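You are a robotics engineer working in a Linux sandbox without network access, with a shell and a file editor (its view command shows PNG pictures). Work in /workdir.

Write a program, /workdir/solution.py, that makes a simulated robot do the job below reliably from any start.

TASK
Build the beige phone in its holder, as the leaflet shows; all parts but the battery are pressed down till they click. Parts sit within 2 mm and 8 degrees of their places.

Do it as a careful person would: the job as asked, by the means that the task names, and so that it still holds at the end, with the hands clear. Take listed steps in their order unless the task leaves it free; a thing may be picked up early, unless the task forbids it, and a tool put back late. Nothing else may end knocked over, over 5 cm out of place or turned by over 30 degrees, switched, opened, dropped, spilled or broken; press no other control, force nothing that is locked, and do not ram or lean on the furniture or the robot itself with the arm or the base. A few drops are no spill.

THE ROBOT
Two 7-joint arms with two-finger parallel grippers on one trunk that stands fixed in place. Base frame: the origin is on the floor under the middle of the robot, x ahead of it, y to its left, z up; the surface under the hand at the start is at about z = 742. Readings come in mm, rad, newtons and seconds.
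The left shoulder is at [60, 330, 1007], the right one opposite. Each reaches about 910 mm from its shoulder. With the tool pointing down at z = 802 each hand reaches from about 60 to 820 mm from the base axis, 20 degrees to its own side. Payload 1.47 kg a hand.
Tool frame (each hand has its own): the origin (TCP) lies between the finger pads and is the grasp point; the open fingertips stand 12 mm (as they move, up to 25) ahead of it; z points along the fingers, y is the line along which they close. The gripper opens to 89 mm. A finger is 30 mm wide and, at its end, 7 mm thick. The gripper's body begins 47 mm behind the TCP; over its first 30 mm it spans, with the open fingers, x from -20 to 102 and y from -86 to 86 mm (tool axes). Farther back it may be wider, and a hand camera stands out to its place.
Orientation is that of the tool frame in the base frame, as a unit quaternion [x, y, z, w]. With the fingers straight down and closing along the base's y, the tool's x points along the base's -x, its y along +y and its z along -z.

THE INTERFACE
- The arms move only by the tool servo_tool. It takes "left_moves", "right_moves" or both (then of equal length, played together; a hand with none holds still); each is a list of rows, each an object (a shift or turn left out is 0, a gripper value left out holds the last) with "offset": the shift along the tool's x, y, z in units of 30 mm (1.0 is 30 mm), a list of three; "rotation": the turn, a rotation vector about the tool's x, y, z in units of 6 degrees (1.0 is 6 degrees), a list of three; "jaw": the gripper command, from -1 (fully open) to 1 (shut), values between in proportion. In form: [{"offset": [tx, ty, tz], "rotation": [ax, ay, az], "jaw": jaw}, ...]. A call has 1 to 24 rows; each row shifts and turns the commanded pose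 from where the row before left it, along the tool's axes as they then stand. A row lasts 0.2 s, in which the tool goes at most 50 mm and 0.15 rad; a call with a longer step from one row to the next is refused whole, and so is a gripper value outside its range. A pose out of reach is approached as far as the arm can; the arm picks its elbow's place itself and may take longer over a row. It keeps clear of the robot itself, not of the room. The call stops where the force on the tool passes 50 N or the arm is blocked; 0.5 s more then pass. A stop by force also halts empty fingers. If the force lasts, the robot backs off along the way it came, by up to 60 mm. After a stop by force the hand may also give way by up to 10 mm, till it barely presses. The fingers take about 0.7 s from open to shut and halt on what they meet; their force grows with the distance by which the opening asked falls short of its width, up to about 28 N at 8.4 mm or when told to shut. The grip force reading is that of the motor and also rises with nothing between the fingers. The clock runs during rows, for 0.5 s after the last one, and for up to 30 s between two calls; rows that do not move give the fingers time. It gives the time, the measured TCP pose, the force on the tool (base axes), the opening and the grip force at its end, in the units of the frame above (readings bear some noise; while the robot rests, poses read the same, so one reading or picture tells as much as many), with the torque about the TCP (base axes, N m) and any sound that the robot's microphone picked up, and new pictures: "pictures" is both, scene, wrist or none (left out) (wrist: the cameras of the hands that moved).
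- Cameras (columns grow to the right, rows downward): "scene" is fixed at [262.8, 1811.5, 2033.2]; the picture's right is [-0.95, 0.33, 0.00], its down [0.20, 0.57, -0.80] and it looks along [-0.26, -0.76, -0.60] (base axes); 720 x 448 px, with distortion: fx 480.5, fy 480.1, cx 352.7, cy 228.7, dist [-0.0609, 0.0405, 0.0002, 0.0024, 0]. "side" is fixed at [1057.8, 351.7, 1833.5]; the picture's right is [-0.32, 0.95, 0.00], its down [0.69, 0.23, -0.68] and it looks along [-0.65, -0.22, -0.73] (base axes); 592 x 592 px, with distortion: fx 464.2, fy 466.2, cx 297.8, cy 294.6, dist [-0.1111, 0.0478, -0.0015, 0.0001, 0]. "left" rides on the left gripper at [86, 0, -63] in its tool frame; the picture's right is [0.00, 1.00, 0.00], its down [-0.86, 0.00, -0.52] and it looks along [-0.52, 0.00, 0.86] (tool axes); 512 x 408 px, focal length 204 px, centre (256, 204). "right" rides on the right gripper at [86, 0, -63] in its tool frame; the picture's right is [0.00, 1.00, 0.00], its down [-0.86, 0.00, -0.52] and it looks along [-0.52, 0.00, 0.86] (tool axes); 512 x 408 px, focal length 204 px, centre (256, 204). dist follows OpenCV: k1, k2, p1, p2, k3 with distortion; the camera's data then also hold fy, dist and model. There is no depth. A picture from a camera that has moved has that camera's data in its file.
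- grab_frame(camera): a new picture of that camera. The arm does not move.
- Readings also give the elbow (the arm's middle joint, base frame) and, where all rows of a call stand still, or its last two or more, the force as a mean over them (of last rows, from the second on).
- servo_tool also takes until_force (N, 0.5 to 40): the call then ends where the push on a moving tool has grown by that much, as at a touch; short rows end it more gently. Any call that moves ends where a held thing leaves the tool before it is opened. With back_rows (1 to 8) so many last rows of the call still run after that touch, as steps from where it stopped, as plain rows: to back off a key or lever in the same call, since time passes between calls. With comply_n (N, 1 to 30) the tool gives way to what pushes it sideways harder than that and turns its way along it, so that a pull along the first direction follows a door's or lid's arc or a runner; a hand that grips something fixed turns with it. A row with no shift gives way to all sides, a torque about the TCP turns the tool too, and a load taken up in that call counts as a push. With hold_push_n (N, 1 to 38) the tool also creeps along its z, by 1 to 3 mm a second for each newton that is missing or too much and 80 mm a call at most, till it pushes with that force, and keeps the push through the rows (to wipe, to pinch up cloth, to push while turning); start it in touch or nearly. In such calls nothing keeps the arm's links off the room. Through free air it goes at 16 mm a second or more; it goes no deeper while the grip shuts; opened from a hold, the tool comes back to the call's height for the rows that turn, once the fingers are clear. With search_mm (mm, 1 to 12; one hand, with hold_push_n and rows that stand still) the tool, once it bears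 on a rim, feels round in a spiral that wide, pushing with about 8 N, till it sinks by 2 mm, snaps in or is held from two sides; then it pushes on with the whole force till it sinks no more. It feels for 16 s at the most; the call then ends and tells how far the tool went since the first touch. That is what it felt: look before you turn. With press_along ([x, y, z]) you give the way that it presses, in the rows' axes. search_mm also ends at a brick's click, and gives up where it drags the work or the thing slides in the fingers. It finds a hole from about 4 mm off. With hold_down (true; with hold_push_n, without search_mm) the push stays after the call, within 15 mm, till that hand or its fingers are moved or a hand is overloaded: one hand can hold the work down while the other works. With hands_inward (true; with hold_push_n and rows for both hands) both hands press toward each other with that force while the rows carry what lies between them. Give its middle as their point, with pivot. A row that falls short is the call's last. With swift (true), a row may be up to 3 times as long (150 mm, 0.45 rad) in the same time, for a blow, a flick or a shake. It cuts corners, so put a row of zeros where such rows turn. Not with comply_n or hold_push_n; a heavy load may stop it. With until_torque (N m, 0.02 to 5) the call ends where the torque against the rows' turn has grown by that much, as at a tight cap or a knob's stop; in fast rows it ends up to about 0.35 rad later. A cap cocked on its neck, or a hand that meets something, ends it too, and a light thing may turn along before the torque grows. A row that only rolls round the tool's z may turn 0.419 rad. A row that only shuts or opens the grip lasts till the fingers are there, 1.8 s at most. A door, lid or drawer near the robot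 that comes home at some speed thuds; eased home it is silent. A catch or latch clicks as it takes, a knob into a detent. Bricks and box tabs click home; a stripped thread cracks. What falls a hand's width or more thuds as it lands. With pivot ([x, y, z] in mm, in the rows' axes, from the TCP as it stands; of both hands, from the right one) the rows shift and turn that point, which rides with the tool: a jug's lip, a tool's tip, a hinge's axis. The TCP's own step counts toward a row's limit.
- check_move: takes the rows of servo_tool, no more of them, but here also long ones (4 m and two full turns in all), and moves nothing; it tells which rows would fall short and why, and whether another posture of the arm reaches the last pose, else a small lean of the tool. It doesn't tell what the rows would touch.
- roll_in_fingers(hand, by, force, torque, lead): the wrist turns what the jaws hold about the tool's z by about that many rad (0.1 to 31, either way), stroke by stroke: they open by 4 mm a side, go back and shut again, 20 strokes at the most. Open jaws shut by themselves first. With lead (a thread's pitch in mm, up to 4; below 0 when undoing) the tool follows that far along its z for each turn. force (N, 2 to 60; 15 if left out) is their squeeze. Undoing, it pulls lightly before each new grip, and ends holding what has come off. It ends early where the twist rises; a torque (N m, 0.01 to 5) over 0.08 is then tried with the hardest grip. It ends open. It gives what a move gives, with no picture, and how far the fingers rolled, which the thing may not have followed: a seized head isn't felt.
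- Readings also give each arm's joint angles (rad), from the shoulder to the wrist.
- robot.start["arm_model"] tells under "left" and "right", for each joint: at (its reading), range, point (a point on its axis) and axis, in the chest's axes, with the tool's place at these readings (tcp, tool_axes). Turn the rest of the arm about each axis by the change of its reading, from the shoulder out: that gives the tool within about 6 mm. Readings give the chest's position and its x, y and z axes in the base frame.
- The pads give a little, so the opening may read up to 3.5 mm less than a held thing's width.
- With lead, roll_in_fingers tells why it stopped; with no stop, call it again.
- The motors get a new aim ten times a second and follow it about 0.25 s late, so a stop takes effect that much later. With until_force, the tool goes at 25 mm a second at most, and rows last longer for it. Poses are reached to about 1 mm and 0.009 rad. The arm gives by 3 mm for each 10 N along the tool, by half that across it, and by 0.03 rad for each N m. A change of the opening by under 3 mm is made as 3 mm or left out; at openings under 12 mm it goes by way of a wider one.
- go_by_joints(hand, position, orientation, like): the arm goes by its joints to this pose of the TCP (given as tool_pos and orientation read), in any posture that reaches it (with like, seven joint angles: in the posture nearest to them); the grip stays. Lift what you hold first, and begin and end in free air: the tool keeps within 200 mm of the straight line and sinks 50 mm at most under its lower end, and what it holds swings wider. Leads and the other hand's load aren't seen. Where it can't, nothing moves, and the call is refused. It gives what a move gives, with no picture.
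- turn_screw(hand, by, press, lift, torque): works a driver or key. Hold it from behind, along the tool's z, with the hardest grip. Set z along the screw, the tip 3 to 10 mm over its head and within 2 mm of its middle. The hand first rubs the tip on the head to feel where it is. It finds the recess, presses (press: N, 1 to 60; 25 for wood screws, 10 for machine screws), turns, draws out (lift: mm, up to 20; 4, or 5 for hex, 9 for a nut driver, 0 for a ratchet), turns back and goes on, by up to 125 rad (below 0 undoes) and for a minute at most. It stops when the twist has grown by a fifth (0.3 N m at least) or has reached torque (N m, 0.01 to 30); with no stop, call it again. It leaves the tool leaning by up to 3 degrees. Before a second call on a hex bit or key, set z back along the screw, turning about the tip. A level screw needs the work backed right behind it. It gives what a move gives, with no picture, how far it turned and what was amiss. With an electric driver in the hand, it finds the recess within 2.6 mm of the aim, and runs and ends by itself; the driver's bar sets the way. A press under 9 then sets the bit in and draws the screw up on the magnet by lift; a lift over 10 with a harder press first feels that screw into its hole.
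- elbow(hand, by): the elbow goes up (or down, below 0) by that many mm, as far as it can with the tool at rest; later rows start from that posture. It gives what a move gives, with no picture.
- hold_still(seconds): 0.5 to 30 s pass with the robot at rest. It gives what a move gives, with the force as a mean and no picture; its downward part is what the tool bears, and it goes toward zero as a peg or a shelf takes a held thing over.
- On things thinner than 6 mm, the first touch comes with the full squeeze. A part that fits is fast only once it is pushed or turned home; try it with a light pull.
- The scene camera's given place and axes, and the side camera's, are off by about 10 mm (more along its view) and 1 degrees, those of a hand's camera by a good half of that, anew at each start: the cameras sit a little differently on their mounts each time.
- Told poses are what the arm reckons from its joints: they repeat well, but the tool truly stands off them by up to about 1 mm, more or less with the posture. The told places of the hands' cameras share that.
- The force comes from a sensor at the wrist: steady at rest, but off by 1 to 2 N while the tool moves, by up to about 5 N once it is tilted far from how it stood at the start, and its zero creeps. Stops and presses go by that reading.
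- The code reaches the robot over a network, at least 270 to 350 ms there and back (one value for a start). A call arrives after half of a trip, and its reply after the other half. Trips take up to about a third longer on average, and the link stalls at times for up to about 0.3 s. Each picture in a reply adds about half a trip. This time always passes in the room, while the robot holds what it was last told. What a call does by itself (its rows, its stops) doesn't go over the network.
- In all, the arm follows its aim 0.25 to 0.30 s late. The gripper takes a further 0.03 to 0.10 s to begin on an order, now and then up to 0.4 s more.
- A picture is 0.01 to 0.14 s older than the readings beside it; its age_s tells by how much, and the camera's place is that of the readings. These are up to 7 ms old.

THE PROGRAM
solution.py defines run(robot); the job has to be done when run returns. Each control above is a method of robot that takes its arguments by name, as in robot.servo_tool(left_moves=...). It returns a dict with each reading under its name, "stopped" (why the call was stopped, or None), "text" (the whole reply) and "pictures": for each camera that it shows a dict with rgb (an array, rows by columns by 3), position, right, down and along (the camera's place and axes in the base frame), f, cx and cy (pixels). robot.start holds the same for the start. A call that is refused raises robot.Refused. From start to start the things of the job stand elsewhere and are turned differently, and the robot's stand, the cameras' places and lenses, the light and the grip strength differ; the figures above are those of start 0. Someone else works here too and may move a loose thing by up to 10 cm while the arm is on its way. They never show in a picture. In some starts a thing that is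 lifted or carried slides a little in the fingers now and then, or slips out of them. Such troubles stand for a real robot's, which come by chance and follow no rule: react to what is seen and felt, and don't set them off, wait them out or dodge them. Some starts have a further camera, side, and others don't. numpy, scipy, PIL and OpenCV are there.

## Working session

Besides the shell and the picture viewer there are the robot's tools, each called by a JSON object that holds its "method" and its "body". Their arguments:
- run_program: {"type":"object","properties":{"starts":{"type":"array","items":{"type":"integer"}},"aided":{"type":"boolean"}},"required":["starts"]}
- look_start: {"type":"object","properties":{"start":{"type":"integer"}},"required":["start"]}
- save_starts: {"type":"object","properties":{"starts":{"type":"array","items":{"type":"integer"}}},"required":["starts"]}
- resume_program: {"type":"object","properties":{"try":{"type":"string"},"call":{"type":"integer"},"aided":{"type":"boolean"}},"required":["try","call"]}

Start 0 reads:
time_s: 0.0
left_tool_pos: [456.4, 219.4, 990.7]
left_orientation: [-0.003, 1.0, 0.0, 0.0]
left_force: [0.0, 0.0, 0.0]
left_torque: [0.0, 0.0, 0.0]
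left_gripper_width: 88.7
left_finger_force: 0.1
left_joint angles: [1.363, -0.393, -0.965, 2.18, -0.342, 1.213, -2.576]
left_elbow: [85.0, 421.2, 1289.0]
right_tool_pos: [364.8, -141.3, 1079.2]
right_orientation: [0.0, 1.0, 0.0, 0.0]
right_force: [0.0, 0.0, 0.0]
right_torque: [0.0, 0.0, 0.0]
right_gripper_width: 88.7
right_finger_force: 0.0
right_joint angles: [1.019, -0.442, -0.365, 2.114, -0.155, 1.445, -2.435]
right_elbow: [33.9, -409.0, 1292.9]
chest position: [0.2, 0.2, 1007.0]
chest axes: [[1.0, 0.0, 0.0], [0.0, 1.0, 0.0], [0.0, 0.0, 1.0]]
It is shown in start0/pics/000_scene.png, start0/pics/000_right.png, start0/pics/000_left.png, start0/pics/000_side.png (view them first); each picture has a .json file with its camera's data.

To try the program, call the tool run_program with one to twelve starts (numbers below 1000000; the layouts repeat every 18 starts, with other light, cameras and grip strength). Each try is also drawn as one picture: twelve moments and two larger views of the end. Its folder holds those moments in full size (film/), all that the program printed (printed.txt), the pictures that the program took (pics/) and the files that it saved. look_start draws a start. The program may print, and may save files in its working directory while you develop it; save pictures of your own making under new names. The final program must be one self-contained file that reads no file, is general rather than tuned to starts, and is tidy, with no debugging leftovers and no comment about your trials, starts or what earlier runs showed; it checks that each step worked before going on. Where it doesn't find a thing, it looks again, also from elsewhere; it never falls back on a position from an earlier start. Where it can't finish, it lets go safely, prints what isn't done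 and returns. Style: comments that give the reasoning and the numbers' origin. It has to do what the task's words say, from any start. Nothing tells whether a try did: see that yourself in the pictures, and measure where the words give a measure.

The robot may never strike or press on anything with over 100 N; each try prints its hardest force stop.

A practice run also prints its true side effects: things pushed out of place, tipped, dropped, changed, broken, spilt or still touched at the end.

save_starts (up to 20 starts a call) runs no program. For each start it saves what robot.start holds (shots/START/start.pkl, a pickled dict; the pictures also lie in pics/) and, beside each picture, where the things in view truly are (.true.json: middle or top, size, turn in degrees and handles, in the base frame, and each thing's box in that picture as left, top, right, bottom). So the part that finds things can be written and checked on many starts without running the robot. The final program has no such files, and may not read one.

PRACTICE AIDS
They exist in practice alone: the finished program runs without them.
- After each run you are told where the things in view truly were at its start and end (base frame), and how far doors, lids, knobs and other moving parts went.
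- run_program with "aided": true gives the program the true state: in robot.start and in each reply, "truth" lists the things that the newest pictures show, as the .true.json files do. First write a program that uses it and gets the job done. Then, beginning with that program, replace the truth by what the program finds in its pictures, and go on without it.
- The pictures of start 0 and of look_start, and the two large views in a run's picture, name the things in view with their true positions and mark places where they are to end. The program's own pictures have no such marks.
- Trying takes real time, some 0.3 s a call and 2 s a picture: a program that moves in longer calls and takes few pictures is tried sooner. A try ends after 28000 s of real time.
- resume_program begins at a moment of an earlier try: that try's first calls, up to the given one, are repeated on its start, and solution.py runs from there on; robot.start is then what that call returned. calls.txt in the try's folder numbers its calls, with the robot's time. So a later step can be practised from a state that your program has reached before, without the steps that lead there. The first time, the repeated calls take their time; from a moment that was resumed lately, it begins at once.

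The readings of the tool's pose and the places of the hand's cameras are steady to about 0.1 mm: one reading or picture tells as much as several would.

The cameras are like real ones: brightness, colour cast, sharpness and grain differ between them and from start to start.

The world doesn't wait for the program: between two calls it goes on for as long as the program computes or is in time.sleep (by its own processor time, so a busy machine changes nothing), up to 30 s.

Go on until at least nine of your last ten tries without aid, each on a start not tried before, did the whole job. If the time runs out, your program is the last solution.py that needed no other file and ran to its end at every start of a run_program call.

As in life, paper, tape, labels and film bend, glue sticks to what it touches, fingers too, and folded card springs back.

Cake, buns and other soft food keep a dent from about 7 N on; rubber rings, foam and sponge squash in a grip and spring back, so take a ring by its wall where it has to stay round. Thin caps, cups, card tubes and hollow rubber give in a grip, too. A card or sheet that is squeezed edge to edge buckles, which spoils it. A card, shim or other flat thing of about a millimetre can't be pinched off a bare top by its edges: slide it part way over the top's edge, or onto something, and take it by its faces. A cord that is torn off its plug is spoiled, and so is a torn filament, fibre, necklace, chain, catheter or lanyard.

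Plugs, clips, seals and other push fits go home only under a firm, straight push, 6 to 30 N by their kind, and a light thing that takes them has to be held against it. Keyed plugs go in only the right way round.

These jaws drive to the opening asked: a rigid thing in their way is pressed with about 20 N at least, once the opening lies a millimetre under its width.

```bash
cd /workdir; ls -laR . | head -50; cat start0/pics/*.json; nproc; free -g; python3 -c "import cv2, scipy, numpy; print(cv2.__version__, scipy.__version__, numpy.__version__)"; pip list 2>/dev/null
```

```text
.:
total 16
drwxr-xr-x  4 agent agent 4096 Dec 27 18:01 .
drwxr-xr-x 22 root  root  4096 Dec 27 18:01 ..
drwxr-xr-x  2 agent agent 4096 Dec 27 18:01 pics
drwxr-xr-x  3 agent agent 4096 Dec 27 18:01 start0

./pics:
total 8
drwxr-xr-x 2 agent agent 4096 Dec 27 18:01 .
drwxr-xr-x 4 agent agent 4096 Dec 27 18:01 ..

./start0:
total 12
drwxr-xr-x 3 agent agent 4096 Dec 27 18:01 .
drwxr-xr-x 4 agent agent 4096 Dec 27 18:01 ..
drwxr-xr-x 2 agent agent 4096 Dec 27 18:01 pics

./start0/pics:
total 1628
drwxr-xr-x 2 agent agent   4096 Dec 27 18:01 .
drwxr-xr-x 3 agent agent   4096 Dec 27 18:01 ..
-rw-r--r-- 1 agent agent    192 Jan  1  1970 000_left.json
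-rw-r--r-- 1 agent agent 343484 Jan  1  1970 000_left.png
-rw-r--r-- 1 agent agent    193 Jan  1  1970 000_right.json
-rw-r--r-- 1 agent agent 315615 Jan  1  1970 000_right.png
-rw-r--r-- 1 agent agent    275 Jan  1  1970 000_scene.json
-rw-r--r-- 1 agent agent 449429 Jan  1  1970 000_scene.png
-rw-r--r-- 1 agent agent    275 Jan  1  1970 000_side.json
-rw-r--r-- 1 agent agent 525826 Jan  1  1970 000_side.png
{"position": [370.6, 218.5, 1054.2], "right": [-0.0052, 1.0, -0.0007], "down": [0.856, 0.0048, 0.5169], "along": [0.5169, 0.0021, -0.856], "f": 204.5, "cx": 256.0, "cy": 204.0, "age_s": 0.098}{"position": [279.3, -142.2, 1141.9], "right": [-0.0, 1.0, -0.0004], "down": [0.8558, 0.0003, 0.5173], "along": [0.5173, -0.0004, -0.8558], "f": 204.5, "cx": 256.0, "cy": 204.0, "age_s": 0.113}{"position": [262.8, 1811.5, 2033.2], "right": [-0.9455, 0.3256, 0.0], "down": [0.1957, 0.5682, -0.7993], "along": [-0.2602, -0.7557, -0.6009], "f": 480.5, "cx": 352.7, "cy": 228.7, "fy": 480.1, "dist": [-0.0609, 0.0405, 0.0002, 0.0024, 0], "model": "radial", "age_s": 0.117}{"position": [1057.8, 351.7, 1833.5], "right": [-0.3167, 0.9485, 0.0], "down": [0.6949, 0.2321, -0.6806], "along": [-0.6456, -0.2156, -0.7327], "f": 464.2, "cx": 297.8, "cy": 294.6, "fy": 466.2, "dist": [-0.1111, 0.0478, -0.0015, 0.0001, 0], "model": "radial", "age_s": 0.09}2
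               total        used        free      shared  buff/cache   available
Mem:               3           0           3           0           0           3
Swap:              0           0           0
4.12.0 1.16.1 2.3.5
```

View /workdir/start0/pics/000_scene.png

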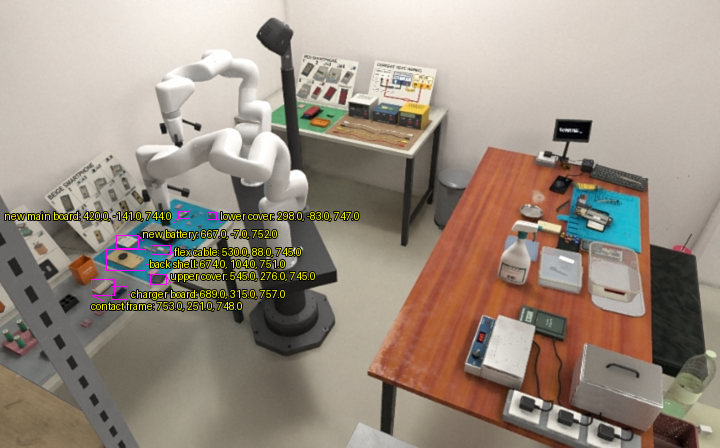

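View /workdir/start0/pics/000_side.png

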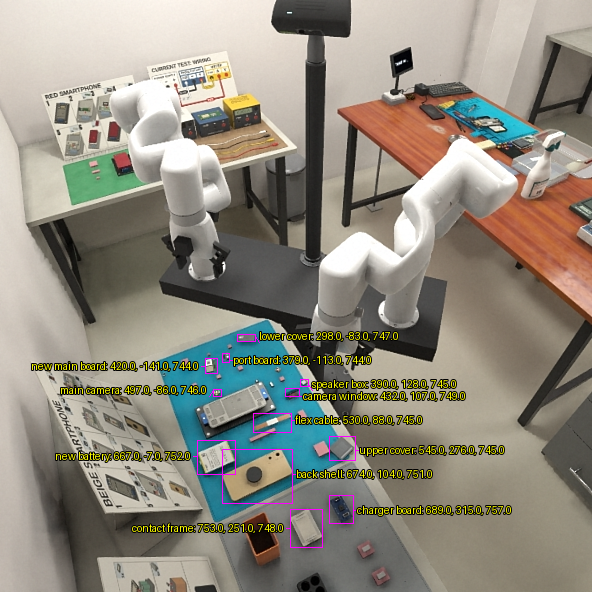

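View /workdir/start0/pics/000_left.png

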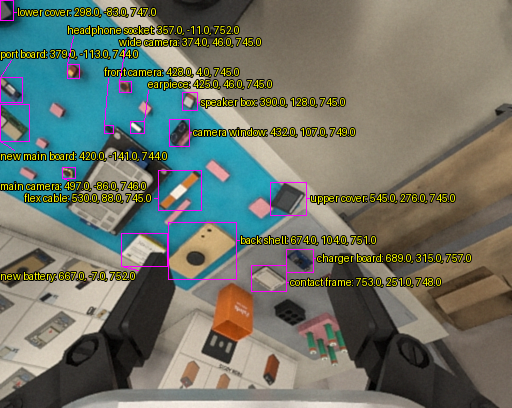

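View /workdir/start0/pics/000_right.png

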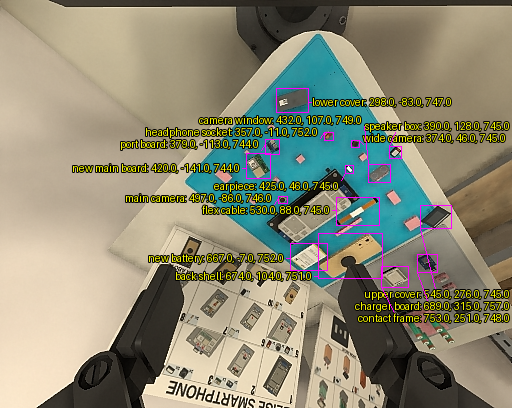

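{"method": "save_starts", "body": {"starts": [0,1,2,3,4,5,6,7,8,9,10,11,12,13,14,15,16,17]}}

```text
shots/0: start.pkl, pics/000_scene.true.json, pics/000_right.true.json, pics/000_left.true.json, pics/000_side.true.json
shots/1: start.pkl, pics/000_scene.true.json, pics/000_right.true.json, pics/000_left.true.json, pics/000_side.true.json
shots/2: start.pkl, pics/000_scene.true.json, pics/000_right.true.json, pics/000_left.true.json, pics/000_side.true.json
shots/3: start.pkl, pics/000_scene.true.json, pics/000_right.true.json, pics/000_left.true.json, pics/000_side.true.json
shots/4: start.pkl, pics/000_scene.true.json, pics/000_right.true.json, pics/000_left.true.json, pics/000_side.true.json
shots/5: start.pkl, pics/000_scene.true.json, pics/000_right.true.json, pics/000_left.true.json, pics/000_side.true.json
shots/6: start.pkl, pics/000_scene.true.json, pics/000_right.true.json, pics/000_left.true.json, pics/000_side.true.json
shots/7: start.pkl, pics/000_scene.true.json, pics/000_right.true.json, pics/000_left.true.json, pics/000_side.true.json
shots/8: start.pkl, pics/000_scene.true.json, pics/000_right.true.json, pics/000_left.true.json, pics/000_side.true.json
shots/9: start.pkl, pics/000_scene.true.json, pics/000_right.true.json, pics/000_left.true.json, pics/000_side.true.json
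shots/10: start.pkl, pics/000_scene.true.json, pics/000_right.true.json, pics/000_left.true.json, pics/000_side.true.json
shots/11: start.pkl, pics/000_scene.true.json, pics/000_right.true.json, pics/000_left.true.json, pics/000_side.true.json
shots/12: start.pkl, pics/000_scene.true.json, pics/000_right.true.json, pics/000_left.true.json, pics/000_side.true.json
shots/13: start.pkl, pics/000_scene.true.json, pics/000_right.true.json, pics/000_left.true.json, pics/000_side.true.json
shots/14: start.pkl, pics/000_scene.true.json, pics/000_right.true.json, pics/000_left.true.json, pics/000_side.true.json
shots/15: start.pkl, pics/000_scene.true.json, pics/000_right.true.json, pics/000_left.true.json, pics/000_side.true.json
shots/16: start.pkl, pics/000_scene.true.json, pics/000_right.true.json, pics/000_left.true.json, pics/000_side.true.json
shots/17: start.pkl, pics/000_scene.true.json, pics/000_right.true.json, pics/000_left.true.json, pics/000_side.true.json
```

```bash
cd /workdir; ls shots/0 shots/0/pics; cat shots/0/pics/000_right.true.json; echo; python3 -c "
import pickle
s=pickle.load(open('shots/0/start.pkl','rb'))
for k,v in s.items():
    if k=='pictures':
        for c,p in v.items(): print(c,{a:(b.shape if a=='rgb' else b) for a,b in p.items()})
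    else: print(k,v)
"
```

```text
shots/0:
pics
start.pkl

shots/0/pics:
000_left.json
000_left.png
000_left.true.json
000_right.json
000_right.png
000_right.true.json
000_scene.json
000_scene.png
000_scene.true.json
000_side.json
000_side.png
000_side.true.json
{"time_s": 0.0, "things": [{"name": "new battery", "centre": [667.0, -7.0, 752.0], "size": [58.0, 76.0, 6.0], "yaw": -135.0, "tilt": 0, "foot_top_z": [749.0, 755.0], "box": [290, 243, 327, 270]}, {"name": "new main board", "centre": [420.0, -141.0, 744.0], "size": [44.0, 31.0, 4.0], "yaw": -147.0, "tilt": 0, "foot_top_z": [742.0, 746.0], "box": [246, 153, 270, 178]}, {"name": "port board", "centre": [379.0, -113.0, 744.0], "size": [24.0, 18.0, 4.0], "yaw": -146.0, "tilt": 0, "foot_top_z": [742.0, 746.0], "box": [265, 139, 279, 154]}, {"name": "earpiece", "centre": [425.0, 46.0, 745.0], "size": [16.0, 8.0, 5.0], "yaw": -134.0, "tilt": 0, "foot_top_z": [742.0, 747.0], "box": [345, 165, 353, 173]}, {"name": "front camera", "centre": [428.0, 4.0, 745.0], "size": [8.0, 8.0, 6.0], "yaw": 138.0, "tilt": 0, "foot_top_z": [742.0, 747.0]}, {"name": "main camera", "centre": [497.0, -86.0, 746.0], "size": [14.0, 14.0, 7.0], "yaw": 157.0, "tilt": 0, "foot_top_z": [742.0, 749.0], "box": [278, 196, 287, 203]}, {"name": "wide camera", "centre": [374.0, 46.0, 745.0], "size": [11.0, 11.0, 6.0], "yaw": 168.0, "tilt": 0, "foot_top_z": [742.0, 748.0], "box": [351, 140, 359, 147]}, {"name": "headphone socket", "centre": [357.0, -11.0, 752.0], "size": [7.0, 14.0, 5.0], "yaw": -135.0, "tilt": 0, "foot_top_z": [749.0, 754.0], "box": [324, 132, 333, 140]}, {"name": "speaker box", "centre": [390.0, 128.0, 745.0], "size": [14.0, 17.0, 5.0], "yaw": -124.0, "tilt": 0, "foot_top_z": [742.0, 747.0], "box": [389, 146, 401, 158]}, {"name": "flex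 cable", "centre": [530.0, 88.0, 745.0], "size": [14.0, 101.0, 6.0], "yaw": -138.0, "tilt": 0, "foot_top_z": [742.0, 748.0], "box": [336, 197, 379, 225]}, {"name": "upper cover", "centre": [545.0, 276.0, 745.0], "size": [48.0, 45.0, 6.0], "yaw": -28.0, "tilt": 3, "foot_top_z": [740.0, 749.0], "box": [420, 205, 451, 228]}, {"name": "lower cover", "centre": [298.0, -83.0, 747.0], "size": [52.0, 24.0, 6.0], "yaw": -74.0, "tilt": 6, "foot_top_z": [741.0, 752.0], "box": [276, 88, 308, 112]}, {"name": "back shell", "centre": [674.0, 104.0, 751.0], "size": [72.0, 156.0, 19.0], "yaw": 45.0, "tilt": 0, "foot_top_z": [742.0, 761.0], "box": [318, 233, 382, 278]}, {"name": "camera window", "centre": [432.0, 107.0, 749.0], "size": [19.0, 38.0, 3.0], "yaw": -135.0, "tilt": 43, "foot_top_z": [742.0, 757.0], "box": [368, 164, 390, 182]}, {"name": "charger board", "centre": [689.0, 315.0, 757.0], "size": [56.0, 30.0, 16.0], "yaw": -135.0, "tilt": 0, "foot_top_z": [749.0, 765.0], "box": [417, 254, 437, 272]}, {"name": "contact frame", "centre": [753.0, 251.0, 748.0], "size": [69.0, 47.0, 12.0], "yaw": -135.0, "tilt": 0, "foot_top_z": [742.0, 754.0], "box": [381, 266, 408, 287]}]}
stopped None
text time_s: 0.0
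left_tool_pos: [456.4, 219.4, 990.7]
left_orientation: [-0.003, 1.0, 0.0, 0.0]
left_force: [0.0, 0.0, 0.0]
left_torque: [0.0, 0.0, 0.0]
left_gripper_width: 88.7
left_finger_force: 0.1
left_joint angles: [1.363, -0.393, -0.965, 2.18, -0.342, 1.213, -2.576]
left_elbow: [85.0, 421.2, 1289.0]
right_tool_pos: [364.8, -141.3, 1079.2]
right_orientation: [0.0, 1.0, 0.0, 0.0]
right_force: [0.0, 0.0, 0.0]
right_torque: [0.0, 0.0, 0.0]
right_gripper_width: 88.7
right_finger_force: 0.0
right_joint angles: [1.019, -0.442, -0.365, 2.114, -0.155, 1.445, -2.435]
right_elbow: [33.9, -409.0, 1292.9]
chest position: [0.2, 0.2, 1007.0]
chest axes: [[1.0, 0.0, 0.0], [0.0, 1.0, 0.0], [0.0, 0.0, 1.0]]
time_s 0.0
left_tool_pos [456.4, 219.4, 990.7]
left_orientation [-0.003, 1.0, 0.0, 0.0]
left_force [0.0, 0.0, 0.0]
left_torque [0.0, 0.0, 0.0]
left_gripper_width 88.7
left_finger_force 0.1
left_joint angles [1.363, -0.393, -0.965, 2.18, -0.342, 1.213, -2.576]
left_elbow [85.0, 421.2, 1289.0]
right_tool_pos [364.8, -141.3, 1079.2]
right_orientation [0.0, 1.0, 0.0, 0.0]
right_force [0.0, 0.0, 0.0]
right_torque [0.0, 0.0, 0.0]
right_gripper_width 88.7
right_finger_force 0.0
right_joint angles [1.019, -0.442, -0.365, 2.114, -0.155, 1.445, -2.435]
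right_elbow [33.9, -409.0, 1292.9]
chest position [0.2, 0.2, 1007.0]
chest axes [[1.0, 0.0, 0.0], [0.0, 1.0, 0.0], [0.0, 0.0, 1.0]]
scene {'position': array([ 262.8, 1811.5, 2033.2]), 'right': array([-0.9455,  0.3256,  0.    ]), 'down': array([ 0.1957,  0.5682, -0.7993]), 'along': array([-0.2602, -0.7557, -0.6009]), 'f': 480.5, 'cx': 352.7, 'cy': 228.7, 'fy': 480.1, 'dist': array([-0.0609,  0.0405,  0.0002,  0.0024,  0.    ]), 'model': 'radial', 'age_s': 0.117, 'rgb': (448, 720, 3)}
right {'position': array([ 279.3, -142.2, 1141.9]), 'right': array([-0.e+00,  1.e+00, -4.e-04]), 'down': array([8.558e-01, 3.000e-04, 5.173e-01]), 'along': array([ 5.173e-01, -4.000e-04, -8.558e-01]), 'f': 204.5, 'cx': 256.0, 'cy': 204.0, 'age_s': 0.113, 'rgb': (408, 512, 3)}
left {'position': array([ 370.6,  218.5, 1054.2]), 'right': array([-5.2e-03,  1.0e+00, -7.0e-04]), 'down': array([0.856 , 0.0048, 0.5169]), 'along': array([ 0.5169,  0.0021, -0.856 ]), 'f': 204.5, 'cx': 256.0, 'cy': 204.0, 'age_s': 0.098, 'rgb': (408, 512, 3)}
side {'position': array([1057.8,  351.7, 1833.5]), 'right': array([-0.3167,  0.9485,  0.    ]), 'down': array([ 0.6949,  0.2321, -0.6806]), 'along': array([-0.6456, -0.2156, -0.7327]), 'f': 464.2, 'cx': 297.8, 'cy': 294.6, 'fy': 466.2, 'dist': array([-1.111e-01,  4.780e-02, -1.500e-03,  1.000e-04,  0.000e+00]), 'model': 'radial', 'age_s': 0.09, 'rgb': (592, 592, 3)}
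arm_model {'left': {'at': [1.36258, -0.39235, -0.96447, 2.18061, -0.34174, 1.21248, -2.57628], 'range': [[-3.05433, 3.05433], [-2.02458, 2.05949], [-3.05433, 3.05433], [-0.05236, 3.15905], [-3.05433, 3.05433], [-1.65806, 3.10669], [-3.05433, 3.05433]], 'point': [[60.0, 330.0, 0.0], [60.0, 330.0, 0.0], [36.8, 439.6, 270.7], [84.8, 421.5, 282.2], [392.1, 259.6, 230.5], [392.1, 259.6, 230.5], [456.5, 219.2, 133.5]], 'axis': [[0.0, 0.0, -1.0], [0.9784, 0.2068, 0.0], [0.0791, -0.3741, -0.924], [0.4005, 0.8607, -0.3142], [-0.7936, 0.4972, 0.3506], [0.5308, 0.8475, -0.0004], [0.0, 0.0005, 1.0]], 'slides': [False, False, False, False, False, False, False], 'tcp': [456.5, 219.2, -16.3], 'tool_axes': [[-1.0, -0.0058, 0.0], [-0.0058, 1.0, -0.0005], [0.0, -0.0005, -1.0]]}, 'right': {'at': [1.01997, -0.44104, -0.36495, 2.11324, -0.15464, 1.44496, -2.43526], 'range': [[-3.05433, 3.05433], [-2.02458, 2.05949], [-3.05433, 3.05433], [-0.05236, 3.15905], [-3.05433, 3.05433], [-1.65806, 3.10669], [-3.05433, 3.05433]], 'point': [[60.0, -330.0, 0.0], [60.0, -330.0, 0.0], [-5.5, -436.6, 265.0], [33.7, -408.6, 285.9], [307.1, -190.7, 319.0], [307.1, -190.7, 319.0], [365.0, -141.4, 222.0]], 'axis': [[0.0, 0.0, 1.0], [-0.8521, 0.5234, 0.0], [-0.2234, -0.3637, 0.9043], [-0.6271, 0.7639, 0.1523], [0.7544, 0.6443, -0.1253], [-0.6495, 0.7604, -0.0004], [0.0005, -0.0001, -1.0]], 'slides': [False, False, False, False, False, False, False], 'tcp': [365.0, -141.4, 72.2], 'tool_axes': [[-1.0, -0.0006, -0.0005], [-0.0006, 1.0, -0.0001], [0.0005, -0.0001, -1.0]]}}
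```

```bash
cd /workdir; mkdir -p v; cat > show_truth.py <<'E'
import json,sys,glob
def truth(s):
    d={}
    for f in glob.glob(f'shots/{s}/pics/*.true.json'):
        for t in json.load(open(f))['things']:
            d[t['name']]=t
    return d
if __name__=='__main__':
  for s in sys.argv[1:]:
    print('--',s)
    for n,t in sorted(truth(s).items()):
        print(f"{n:20s}",t['centre'],t['size'],t['yaw'],t['tilt'],t['foot_top_z'],{k:v for k,v in t.items() if k not in('name','centre','size','yaw','tilt','foot_top_z','box')} or '')
E
python3 show_truth.py 1 2 3
python3 -c "
import pickle,cv2,numpy as np
ims=[]
for s in range(18):
    st=pickle.load(open(f'shots/{s}/start.pkl','rb'))
    print(s,list(st['pictures']),st['left_tool_pos'],st['right_tool_pos'],st['left_orientation'],st['chest position'], st['pictures']['left']['f'],st['pictures']['left']['rgb'].shape)
    ims.append(cv2.resize(st['pictures']['right']['rgb'][:,:,::-1],(384,306),interpolation=cv2.INTER_AREA))
cv2.imwrite('v/a.png',np.vstack([np.hstack(ims[i*4:i*4+4]) for i in range(4)]))
"
```

```text
-- 1
back shell           [774.0, 320.0, 751.0] [72.0, 156.0, 19.0] -31.0 0 [742.0, 761.0] 
camera window        [574.0, 263.0, 751.0] [19.0, 38.0, 3.0] -138.0 0 [749.0, 752.0] 
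flex cable           [897.0, 262.0, 745.0] [14.0, 101.0, 6.0] 36.0 0 [742.0, 748.0] 
headphone socket     [498.0, 131.0, 752.0] [7.0, 14.0, 5.0] -135.0 0 [749.0, 754.0] 
lower cover          [548.0, 165.0, 743.0] [52.0, 24.0, 6.0] -142.0 10 [738.0, 748.0] 
main camera          [417.0, 58.0, 746.0] [14.0, 14.0, 7.0] -2.0 0 [742.0, 749.0] 
new battery          [804.0, 142.0, 752.0] [58.0, 76.0, 6.0] -146.0 0 [749.0, 755.0] 
new main board       [528.0, -36.0, 749.0] [44.0, 31.0, 4.0] -104.0 13 [742.0, 756.0] 
port board           [710.0, -48.0, 744.0] [24.0, 18.0, 4.0] -150.0 0 [742.0, 746.0] 
speaker box          [524.0, 80.0, 745.0] [14.0, 17.0, 5.0] -128.0 0 [742.0, 747.0] 
upper cover          [713.0, 426.0, 745.0] [48.0, 45.0, 6.0] 112.0 0 [742.0, 748.0] 
wide camera          [467.0, 148.0, 745.0] [11.0, 11.0, 6.0] 106.0 0 [742.0, 748.0] 
-- 2
back shell           [772.0, 105.0, 751.0] [72.0, 156.0, 19.0] -47.0 0 [742.0, 761.0] 
camera window        [561.0, 83.0, 748.0] [19.0, 38.0, 3.0] -169.0 26 [742.0, 755.0] 
earpiece             [576.0, -186.0, 745.0] [16.0, 8.0, 5.0] -163.0 0 [742.0, 747.0] 
flex cable           [663.0, 36.0, 745.0] [14.0, 101.0, 6.0] -138.0 0 [742.0, 748.0] 
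front camera         [486.0, 14.0, 745.0] [8.0, 8.0, 6.0] 70.0 0 [742.0, 747.0] 
headphone socket     [463.0, -46.0, 752.0] [7.0, 14.0, 5.0] -135.0 0 [749.0, 754.0] 
leaflet              [869.0, -208.0, 873.0] [420.0, 193.0, 265.0] -135.0 0 [740.0, 1005.0] 
lower cover          [854.0, 54.0, 743.0] [52.0, 24.0, 6.0] 58.0 10 [738.0, 748.0] 
main camera          [372.0, -78.0, 746.0] [14.0, 14.0, 7.0] 55.0 0 [742.0, 749.0] 
new battery          [772.0, -35.0, 752.0] [58.0, 76.0, 6.0] -136.0 0 [749.0, 755.0] 
new main board       [460.0, -151.0, 751.0] [44.0, 31.0, 4.0] -156.0 18 [742.0, 760.0] 
port board           [645.0, -195.0, 744.0] [24.0, 18.0, 4.0] -143.0 0 [742.0, 746.0] 
speaker box          [486.0, 74.0, 745.0] [14.0, 17.0, 5.0] -135.0 0 [742.0, 747.0] 
upper cover          [675.0, 255.0, 745.0] [48.0, 45.0, 6.0] -71.0 0 [742.0, 748.0] 
wide camera          [448.0, -214.0, 745.0] [11.0, 11.0, 6.0] -15.0 0 [742.0, 748.0] 
-- 3
back shell           [862.0, 191.0, 751.0] [72.0, 156.0, 19.0] -134.0 0 [742.0, 761.0] 
camera window        [515.0, 169.0, 749.0] [19.0, 38.0, 3.0] -131.0 19 [742.0, 757.0] 
earpiece             [581.0, -26.0, 745.0] [16.0, 8.0, 5.0] -162.0 0 [742.0, 747.0] 
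flex cable           [592.0, 291.0, 746.0] [14.0, 101.0, 6.0] -114.0 25 [740.0, 753.0] 
headphone socket     [463.0, 96.0, 752.0] [7.0, 14.0, 5.0] -135.0 0 [749.0, 754.0] 
lower cover          [460.0, 32.0, 743.0] [52.0, 24.0, 6.0] 121.0 10 [738.0, 748.0] 
main camera          [623.0, 22.0, 749.0] [14.0, 14.0, 7.0] -117.0 54 [742.0, 757.0] 
new battery          [766.0, 105.0, 752.0] [58.0, 76.0, 6.0] -139.0 0 [749.0, 755.0] 
new main board       [678.0, -73.0, 744.0] [44.0, 31.0, 4.0] -100.0 0 [742.0, 746.0] 
port board           [532.0, -43.0, 744.0] [24.0, 18.0, 4.0] -147.0 0 [742.0, 746.0] 
speaker box          [598.0, 217.0, 745.0] [14.0, 17.0, 5.0] -160.0 0 [742.0, 747.0] 
upper cover          [699.0, 299.0, 745.0] [48.0, 45.0, 6.0] -20.0 0 [742.0, 748.0] 
wide camera          [411.0, 137.0, 745.0] [11.0, 11.0, 6.0] 172.0 0 [742.0, 748.0] 
0 ['scene', 'right', 'left', 'side'] [456.4, 219.4, 990.7] [364.8, -141.3, 1079.2] [-0.003, 1.0, 0.0, 0.0] [0.2, 0.2, 1007.0] 204.5 (408, 512, 3)
1 ['scene', 'right', 'left', 'side'] [372.7, 274.2, 1094.0] [388.6, -47.6, 1053.0] [0.0, 1.0, 0.0, 0.0] [0.1, -0.0, 1006.9] 204.5 (408, 512, 3)
2 ['scene', 'right', 'left', 'side'] [449.8, 108.4, 1000.5] [516.9, -330.9, 1044.3] [0.0, 1.0, 0.0, 0.0] [0.0, 0.1, 1007.2] 204.5 (408, 512, 3)
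3 ['scene', 'right', 'left', 'side'] [449.5, 288.3, 1058.6] [383.7, -76.8, 1092.8] [0.0, 1.0, 0.001, 0.001] [0.0, -0.1, 1007.0] 204.5 (408, 512, 3)
4 ['scene', 'right', 'left', 'side'] [441.8, 138.3, 1065.6] [438.4, -148.2, 993.1] [-0.001, 1.0, 0.0, 0.0] [-0.0, 0.1, 1007.0] 204.5 (408, 512, 3)
5 ['scene', 'right', 'left', 'side'] [404.2, 226.4, 1052.7] [386.5, -60.1, 1059.1] [0.0, 1.0, 0.0, 0.0] [-0.1, -0.0, 1007.0] 204.5 (408, 512, 3)
6 ['scene', 'right', 'left', 'side'] [498.9, 323.5, 1027.1] [448.7, -113.1, 1034.6] [-0.001, 1.0, 0.0, 0.0] [0.1, 0.1, 1007.0] 204.5 (408, 512, 3)
7 ['scene', 'right', 'left', 'side'] [403.2, 227.8, 1055.8] [456.7, -75.8, 1036.7] [0.0, 1.0, 0.0, 0.0] [-0.2, -0.1, 1006.9] 204.5 (408, 512, 3)
8 ['scene', 'right', 'left', 'side'] [475.2, 636.5, 984.8] [511.9, -352.7, 996.0] [0.0, 1.0, 0.0, 0.0] [-0.0, 0.1, 1006.8] 204.5 (408, 512, 3)
9 ['scene', 'right', 'left', 'side'] [414.4, 206.7, 1075.4] [439.4, -143.6, 1033.6] [0.0, 1.0, 0.001, 0.0] [0.1, 0.1, 1007.0] 204.5 (408, 512, 3)
10 ['scene', 'right', 'left', 'side'] [370.6, 126.5, 1081.7] [452.4, -204.8, 991.2] [0.0, 1.0, 0.0, 0.0] [0.0, -0.1, 1006.9] 204.5 (408, 512, 3)
11 ['scene', 'right', 'left', 'side'] [434.9, 157.6, 1042.8] [421.0, -191.9, 1028.3] [0.0, 1.0, 0.0, 0.0] [0.0, 0.0, 1007.2] 204.5 (408, 512, 3)
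12 ['scene', 'right', 'left', 'side'] [429.9, 172.2, 1013.6] [436.0, -155.8, 999.8] [0.0, 1.0, 0.0, 0.0] [-0.0, 0.0, 1007.0] 204.5 (408, 512, 3)
13 ['scene', 'right', 'left', 'side'] [445.6, 124.8, 1051.1] [522.8, -322.8, 991.5] [0.0, 1.0, 0.0, 0.0] [0.0, -0.0, 1007.2] 204.5 (408, 512, 3)
14 ['scene', 'right', 'left', 'side'] [536.2, 85.7, 1018.9] [396.2, -238.5, 1072.9] [0.0, 1.0, 0.0, 0.0] [0.0, 0.1, 1007.0] 204.5 (408, 512, 3)
15 ['scene', 'right', 'left', 'side'] [441.0, 301.3, 1061.4] [382.0, -84.1, 1086.4] [-0.001, 1.0, 0.0, 0.001] [0.2, 0.0, 1007.1] 204.5 (408, 512, 3)
16 ['scene', 'right', 'left', 'side'] [458.6, 63.2, 995.3] [485.1, -409.7, 990.3] [-0.001, 1.0, 0.0, -0.001] [0.1, 0.0, 1007.0] 204.5 (408, 512, 3)
17 ['scene', 'right', 'left', 'side'] [352.7, 169.9, 1094.8] [377.2, -104.2, 1077.3] [0.0, 1.0, 0.0, 0.0] [0.0, -0.1, 1007.0] 204.5 (408, 512, 3)
```

View /workdir/v/a.png

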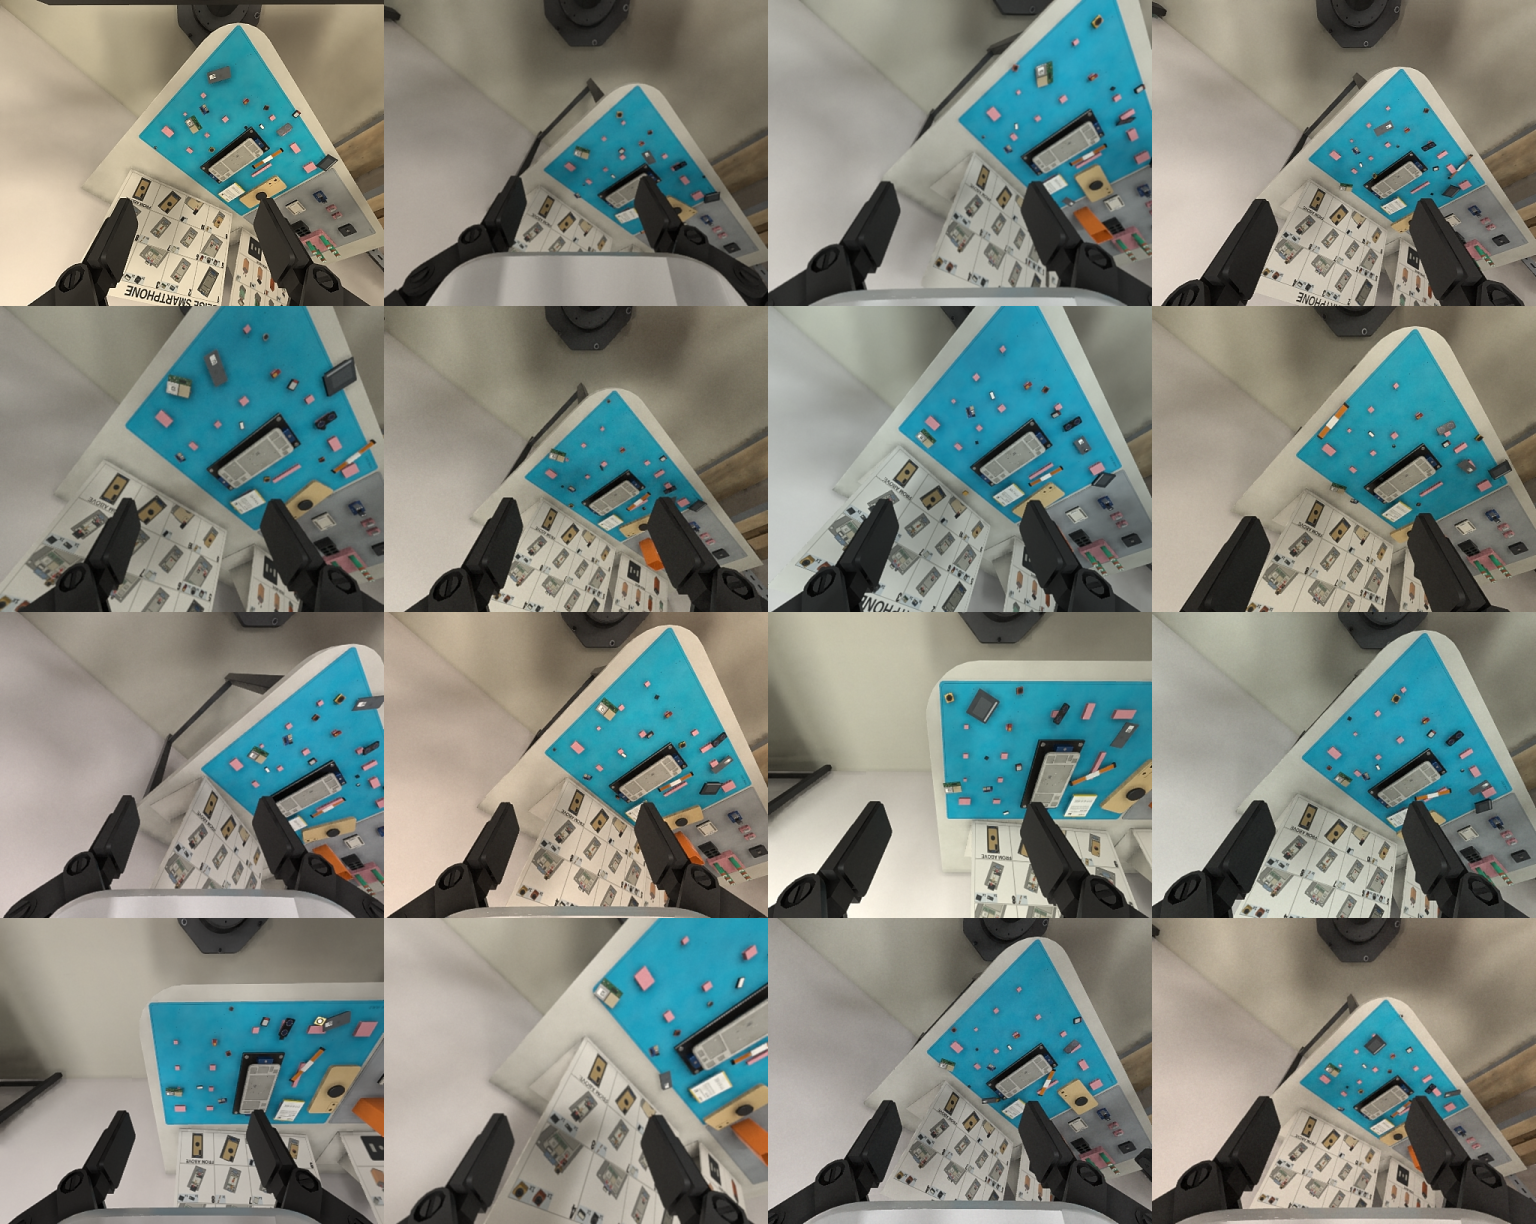

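```bash
cd /workdir; python3 -c "
import pickle,cv2,numpy as np
from scipy.spatial.transform import Rotation as R
np.set_printoptions(precision=2,suppress=True,linewidth=200)
for s in range(18):
    st=pickle.load(open(f'shots/{s}/start.pkl','rb'))
    o=[]
    for h in ('left','right'):
        p=st['pictures'][h]; Rt=R.from_quat(st[h+'_orientation']).as_matrix()
        o+=[Rt.T@(p['position']-np.array(st[h+'_tool_pos'])),Rt.T@p['along'],p['f'],p.get('dist')]
    print(s,*o)
from show_truth import truth
T=[truth(s) for s in range(18)]
names=sorted({n for t in T for n in t})
for n in names:
    print(n,[t[n]['size'] for t in T if n in t][0]); print('   ',' '.join(f\"{s}:({t[n]['centre'][0]:.0f},{t[n]['centre'][1]:.0f},{t[n]['centre'][2]:.0f}|{t[n]['yaw']:.0f}|{t[n]['tilt']})\" for s,t in enumerate(T) if n in t))
"
```

```text
0 [ 85.8   -0.39 -63.5 ] [-0.52 -0.    0.86] 204.5 None [ 85.5  -0.9 -62.7] [-0.52 -0.    0.86] 204.5 None
1 [ 85.9   0.1 -63.7] [-0.52 -0.    0.86] 204.5 None [ 85.4   1.1 -62.2] [-0.52 -0.    0.86] 204.5 None
2 [ 85.8   0.1 -63.4] [-0.52  0.    0.86] 204.5 None [ 86.4  -0.9 -62.8] [-0.52  0.    0.86] 204.5 None
3 [ 85.97  -0.07 -63.77] [-0.52 -0.    0.86] 204.5 None [ 86.2  -0.9 -62.9] [-0.52 -0.    0.86] 204.5 None
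4 [ 86.    -0.03 -63.3 ] [-0.52 -0.    0.86] 204.5 None [ 85.6  -0.5 -63. ] [-0.52  0.    0.86] 204.5 None
5 [ 86.    0.2 -63.4] [-0.52 -0.    0.86] 204.5 None [ 85.5    0.37 -62.8 ] [-0.52 -0.    0.86] 204.5 None
6 [ 86.     0.07 -63.7 ] [-0.52 -0.    0.86] 204.5 None [ 85.1   0.3 -62.9] [-0.52 -0.    0.86] 204.5 None
7 [ 86.3   0.  -63.4] [-0.52 -0.    0.86] 204.5 None [ 85.08  -0.15 -62.67] [-0.52 -0.    0.86] 204.5 None
8 [ 85.9   0.4 -63.8] [-0.52  0.    0.86] 204.5 None [ 85.27   0.5  -62.87] [-0.52 -0.    0.86] 204.5 None
9 [ 85.9    0.13 -63.3 ] [-0.52 -0.    0.86] 204.5 None [ 85.2   -0.16 -62.7 ] [-0.52 -0.    0.86] 204.5 None
10 [ 85.7  -0.1 -63.6] [-0.52 -0.    0.86] 204.5 None [ 85.1  -0.4 -62.6] [-0.52 -0.    0.86] 204.5 None
11 [ 86.3  -0.1 -63.7] [-0.52 -0.    0.86] 204.5 None [ 87.    -0.43 -63.1 ] [-0.52 -0.    0.86] 204.5 None
12 [ 86.1   0.  -63.7] [-0.52 -0.    0.86] 204.5 None [ 85.2    0.03 -62.6 ] [-0.52  0.    0.86] 204.5 None
13 [ 86.   -0.2 -63.6] [-0.52  0.    0.86] 204.5 None [ 86.3  -0.6 -63. ] [-0.52  0.    0.86] 204.5 None
14 [ 86.3  -0.2 -63.7] [-0.52  0.    0.86] 204.5 None [ 86.7  -0.8 -62.8] [-0.52  0.    0.86] 204.5 None
15 [ 85.97  -0.13 -63.57] [-0.52 -0.    0.86] 204.5 None [ 88.52  -1.08 -61.32] [-0.52 -0.    0.86] 204.5 None
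16 [ 86.83   0.07 -63.73] [-0.52 -0.    0.86] 204.5 None [ 87.4  -0.1 -62.7] [-0.52 -0.    0.86] 204.5 None
17 [ 86.1  -0.3 -63.3] [-0.52  0.    0.86] 204.5 None [ 86.9  -0.3 -62.8] [-0.52  0.    0.86] 204.5 None
back shell [72.0, 156.0, 19.0]
    0:(674,104,751|45|0) 1:(774,320,751|-31|0) 2:(772,105,751|-47|0) 3:(862,191,751|-134|0) 4:(678,152,751|-118|0) 5:(829,182,751|-143|0) 6:(730,136,751|53|0) 7:(870,175,751|40|0) 8:(868,95,751|-154|0) 9:(781,202,751|-148|0) 10:(617,235,751|72|0) 11:(792,73,751|-128|0) 12:(601,215,751|-90|0) 13:(736,108,751|-123|0) 14:(654,161,751|137|0) 15:(851,144,751|48|0) 16:(798,45,751|-145|0) 17:(772,186,751|-139|0)
camera window [19.0, 38.0, 3.0]
    0:(432,107,749|-135|43) 1:(574,263,751|-138|0) 2:(561,83,748|-169|26) 3:(515,169,749|-131|19) 4:(438,113,751|-135|0) 5:(643,234,751|-142|0) 6:(471,146,751|-140|0) 7:(492,166,747|-148|24) 8:(569,52,748|-149|13) 9:(488,204,747|-133|12) 10:(435,-11,749|-118|23) 11:(468,68,751|-126|0) 12:(429,41,751|-102|0) 13:(439,110,751|-121|0) 14:(469,65,748|-124|28) 15:(620,205,747|-115|24) 16:(507,31,749|-118|27) 17:(501,178,749|-135|39)
charger board [56.0, 30.0, 16.0]
    0:(689,315,757|-135|0) 6:(725,350,757|-135|0) 10:(465,360,757|-90|0) 12:(465,360,757|-90|0) 14:(725,279,757|-135|0)
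contact frame [69.0, 47.0, 12.0]
    0:(753,251,748|-135|0) 10:(555,360,748|-90|0) 14:(788,216,748|-135|0)
earpiece [16.0, 8.0, 5.0]
    0:(425,46,745|-134|0) 2:(576,-186,745|-163|0) 3:(581,-26,745|-162|0) 4:(452,-52,745|-160|0) 5:(560,8,746|-150|90) 6:(412,-45,745|-151|0) 7:(506,-5,745|-132|0) 8:(631,-167,745|-137|0) 9:(531,-21,745|-126|0) 10:(705,-73,745|-62|0) 11:(551,-99,745|-149|0) 12:(586,-135,745|-83|0) 13:(443,-48,745|-169|0) 14:(474,-102,745|-136|0) 15:(533,-20,745|-139|0) 16:(521,-130,745|-139|0)
flex cable [14.0, 101.0, 6.0]
    0:(530,88,745|-138|0) 1:(897,262,745|36|0) 2:(663,36,745|-138|0) 3:(592,291,746|-114|25) 4:(527,221,744|57|1) 5:(700,146,747|53|8) 6:(628,133,745|-139|0) 7:(476,-95,745|49|0) 8:(766,47,745|-130|0) 9:(619,142,745|38|0) 10:(574,109,748|34|0) 11:(643,71,748|-158|7) 12:(522,119,747|-118|5) 13:(564,58,745|-138|0) 14:(593,36,747|81|4) 15:(715,127,745|55|0) 16:(669,49,745|-137|0) 17:(447,99,745|-138|0)
front camera [8.0, 8.0, 6.0]
    0:(428,4,745|138|0) 2:(486,14,745|70|0) 4:(456,121,745|89|0) 6:(524,-70,745|13|0) 9:(392,28,745|-106|0) 11:(426,-177,745|61|0) 12:(454,42,745|-90|0) 13:(372,19,745|67|0) 16:(451,-15,745|-11|0)
headphone socket [7.0, 14.0, 5.0]
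    0:(357,-11,752|-135|0) 1:(498,131,752|-135|0) 2:(463,-46,752|-135|0) 3:(463,96,752|-135|0) 4:(357,-11,752|-135|0) 5:(498,60,752|-135|0) 6:(392,25,752|-135|0) 7:(463,96,752|-135|0) 8:(534,-46,752|-135|0) 9:(428,60,752|-135|0) 10:(460,-105,752|-90|0) 11:(428,-11,752|-135|0) 12:(460,-105,752|-90|0) 13:(357,-11,752|-135|0) 14:(440,-89,752|-147|0) 15:(498,60,752|-135|0) 16:(428,-81,752|-135|0) 17:(428,60,752|-135|0)
leaflet [420.0, 193.0, 265.0]
    2:(869,-208,873|-135|0) 4:(744,-263,873|-130|0) 6:(754,-206,873|-140|0) 8:(879,-279,873|-145|0) 9:(817,-86,873|-134|0) 13:(754,-228,873|-136|0) 16:(798,-317,873|-137|0)
lower cover [52.0, 24.0, 6.0]
    0:(298,-83,747|-74|6) 1:(548,165,743|-142|10) 2:(854,54,743|58|10) 3:(460,32,743|121|10) 4:(351,-115,747|-152|4) 5:(705,264,743|9|10) 6:(527,195,747|-135|0) 7:(599,256,747|55|8) 8:(474,-8,743|-84|10) 9:(559,245,747|144|4) 10:(478,136,743|171|10) 11:(619,199,743|139|10) 12:(419,140,747|-68|5) 13:(648,-109,742|24|5) 14:(671,-136,743|-82|10) 15:(644,289,743|-73|10) 16:(505,-79,747|-59|9) 17:(680,291,743|-18|10)
main camera [14.0, 14.0, 7.0]
    0:(497,-86,746|157|0) 1:(417,58,746|-2|0) 2:(372,-78,746|55|0) 3:(623,22,749|-117|54) 4:(592,36,746|-173|0) 5:(719,-83,746|-48|0) 6:(695,-94,744|-135|180) 7:(519,255,746|-28|0) 8:(467,-71,746|-28|0) 9:(502,120,746|29|0) 10:(407,-222,746|-71|0) 11:(384,-82,746|-115|0) 12:(417,107,749|75|42) 13:(402,-15,746|-119|0) 14:(663,-107,748|172|32) 15:(631,-25,746|136|0) 16:(516,-326,746|-96|0) 17:(537,-7,746|-76|0)
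new battery [58.0, 76.0, 6.0]
    0:(667,-7,752|-135|0) 1:(804,142,752|-146|0) 2:(772,-35,752|-136|0) 3:(766,105,752|-139|0) 4:(666,-1,752|-140|0) 5:(803,62,752|-135|0) 6:(695,37,752|-135|0) 7:(767,96,752|-130|0) 8:(838,-39,752|-135|0) 9:(731,61,752|-136|0) 10:(670,115,752|-90|0) 11:(737,-4,752|-141|0) 12:(666,119,752|-96|0) 13:(661,-3,752|-135|0) 14:(701,-44,752|-131|0) 15:(803,67,752|-135|0) 16:(738,-73,752|-138|0) 17:(737,70,752|-131|0)
new main board [44.0, 31.0, 4.0]
    0:(420,-141,744|-147|0) 1:(528,-36,749|-104|13) 2:(460,-151,751|-156|18) 3:(678,-73,744|-100|0) 4:(378,-180,748|-101|11) 5:(518,-119,744|-110|0) 6:(514,-197,744|-140|0) 7:(673,-87,744|-113|5) 8:(591,-199,744|-117|0) 9:(418,-76,744|-126|0) 10:(617,-221,744|-83|0) 11:(593,-190,744|-128|0) 12:(599,-204,749|-97|19) 13:(461,-269,744|-124|0) 14:(532,-276,744|-111|0) 15:(548,-116,744|-129|0) 16:(446,-223,748|-123|15) 17:(405,-87,744|-138|0)
port board [24.0, 18.0, 4.0]
    0:(379,-113,744|-146|0) 1:(710,-48,744|-150|0) 2:(645,-195,744|-143|0) 3:(532,-43,744|-147|0) 4:(532,-183,744|-146|0) 5:(640,-81,751|-135|0) 6:(449,-89,744|-163|0) 7:(728,-39,743|-115|6) 8:(553,-142,744|-151|0) 9:(604,-113,744|-113|0) 10:(623,-131,744|-84|0) 11:(583,-129,744|-150|0) 12:(636,-70,744|-80|0) 13:(572,-158,744|-151|0) 14:(541,-145,744|-124|0) 15:(716,-93,744|-115|0) 16:(606,-228,744|-116|0) 17:(463,-69,744|-141|0)
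speaker box [14.0, 17.0, 5.0]
    0:(390,128,745|-124|0) 1:(524,80,745|-128|0) 2:(486,74,745|-135|0) 3:(598,217,745|-160|0) 4:(375,28,745|-109|0) 5:(528,181,745|-130|0) 6:(450,102,749|-127|27) 7:(534,181,745|-137|0) 8:(607,-64,745|-132|0) 9:(475,32,748|-134|33) 10:(555,-67,745|-75|0) 11:(460,13,745|-118|0) 12:(418,-3,745|-102|0) 13:(383,120,745|-107|0) 14:(400,56,745|-160|0) 15:(481,106,745|-140|0) 16:(470,-106,745|-125|0) 17:(460,9,748|-149|35)
upper cover [48.0, 45.0, 6.0]
    0:(545,276,745|-28|3) 1:(713,426,745|112|0) 2:(675,255,745|-71|0) 3:(699,299,745|-20|0) 4:(363,108,744|127|3) 5:(721,357,745|-27|0) 6:(638,304,745|168|0) 7:(615,356,745|-48|3) 8:(680,188,745|-133|0) 9:(642,255,745|90|0) 10:(423,-161,745|-30|0) 11:(691,243,745|30|0) 12:(401,269,745|-121|0) 13:(593,257,746|-68|2) 14:(792,72,745|-165|0) 15:(465,6,746|-43|3) 16:(577,124,746|-38|3) 17:(635,242,745|-132|0)
vibration motor [9.0, 9.0, 5.0]
    4:(306,-38,744|-141|0) 5:(373,9,744|-123|0) 12:(393,-76,744|-155|0) 13:(477,-83,744|37|0) 14:(481,-191,744|168|0) 15:(388,65,744|-158|27) 16:(431,-119,744|-101|0)
wide camera [11.0, 11.0, 6.0]
    0:(374,46,745|168|0) 1:(467,148,745|106|0) 2:(448,-214,745|-15|0) 3:(411,137,745|172|0) 4:(534,151,745|33|0) 6:(400,66,745|-25|0) 8:(502,-101,745|-116|0) 10:(395,-96,745|103|0) 11:(555,-228,745|-44|0) 12:(489,-71,745|-68|0) 13:(531,-124,745|2|0) 14:(427,-255,745|-129|0) 15:(553,61,745|88|0) 16:(612,-274,745|-121|0) 17:(429,-18,745|74|0)
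```

{"method": "look_start", "body": {"start": 12}}

```text
time_s: 0.0
left_tool_pos: [429.9, 172.2, 1013.6]
left_orientation: [0.0, 1.0, 0.0, 0.0]
left_force: [0.0, 0.0, 0.0]
left_torque: [0.0, 0.0, 0.0]
left_gripper_width: 88.8
left_finger_force: 0.1
left_joint angles: [0.682, -0.262, -0.251, 2.169, -0.068, 1.225, -2.679]
left_elbow: [48.0, 356.9, 1302.9]
right_tool_pos: [436.0, -155.8, 999.8]
right_orientation: [0.001, 1.0, 0.0, 0.0]
right_force: [0.0, 0.0, 0.0]
right_torque: [0.0, 0.0, 0.0]
right_gripper_width: 88.8
right_finger_force: 0.0
right_joint angles: [1.454, -0.351, -0.906, 2.154, -0.291, 1.223, -2.461]
right_elbow: [93.2, -405.1, 1293.1]
chest position: [-0.0, 0.0, 1007.0]
chest axes: [[1.0, -0.0002, 0.0], [0.0002, 1.0, 0.0], [0.0, 0.0, 1.0]]
pictures: runs/002_start12/pics/000_scene.png, runs/002_start12/pics/000_right.png, runs/002_start12/pics/000_left.png, runs/002_start12/pics/000_side.png
```

```bash
cd /workdir; python3 -c "
import cv2,numpy as np
a=cv2.imread('runs/002_start12/pics/000_right.png');b=cv2.imread('runs/002_start12/pics/000_scene.png')
import pickle
st=pickle.load(open('shots/12/start.pkl','rb'))
r=st['pictures']['right']['rgb'][:,:,::-1]; l=st['pictures']['left']['rgb'][:,:,::-1]
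s=st['pictures']['side']['rgb'][:,:,::-1]
cv2.imwrite('v/a.png',np.hstack([np.vstack([r,l]),cv2.resize(s,(816,816))]))
"; cat shots/2/pics/*.true.json | python3 -c "
import sys,re
print(re.findall(r'\{\"name\": \"leaflet\".*?\}',sys.stdin.read()))"
```

```text
['{"name": "leaflet", "centre": [869.0, -208.0, 873.0], "size": [420.0, 193.0, 265.0], "yaw": -135.0, "tilt": 0, "foot_top_z": [740.0, 1005.0], "box": [0, 244, 220, 408]}', '{"name": "leaflet", "centre": [869.0, -208.0, 873.0], "size": [420.0, 193.0, 265.0], "yaw": -135.0, "tilt": 0, "foot_top_z": [740.0, 1005.0], "box": [203, 202, 370, 384]}', '{"name": "leaflet", "centre": [869.0, -208.0, 873.0], "size": [420.0, 193.0, 265.0], "yaw": -135.0, "tilt": 0, "foot_top_z": [740.0, 1005.0], "box": [39, 143, 159, 265]}', '{"name": "leaflet", "centre": [869.0, -208.0, 873.0], "size": [420.0, 193.0, 265.0], "yaw": -135.0, "tilt": 0, "foot_top_z": [740.0, 1005.0], "box": [59, 269, 152, 380]}']
```

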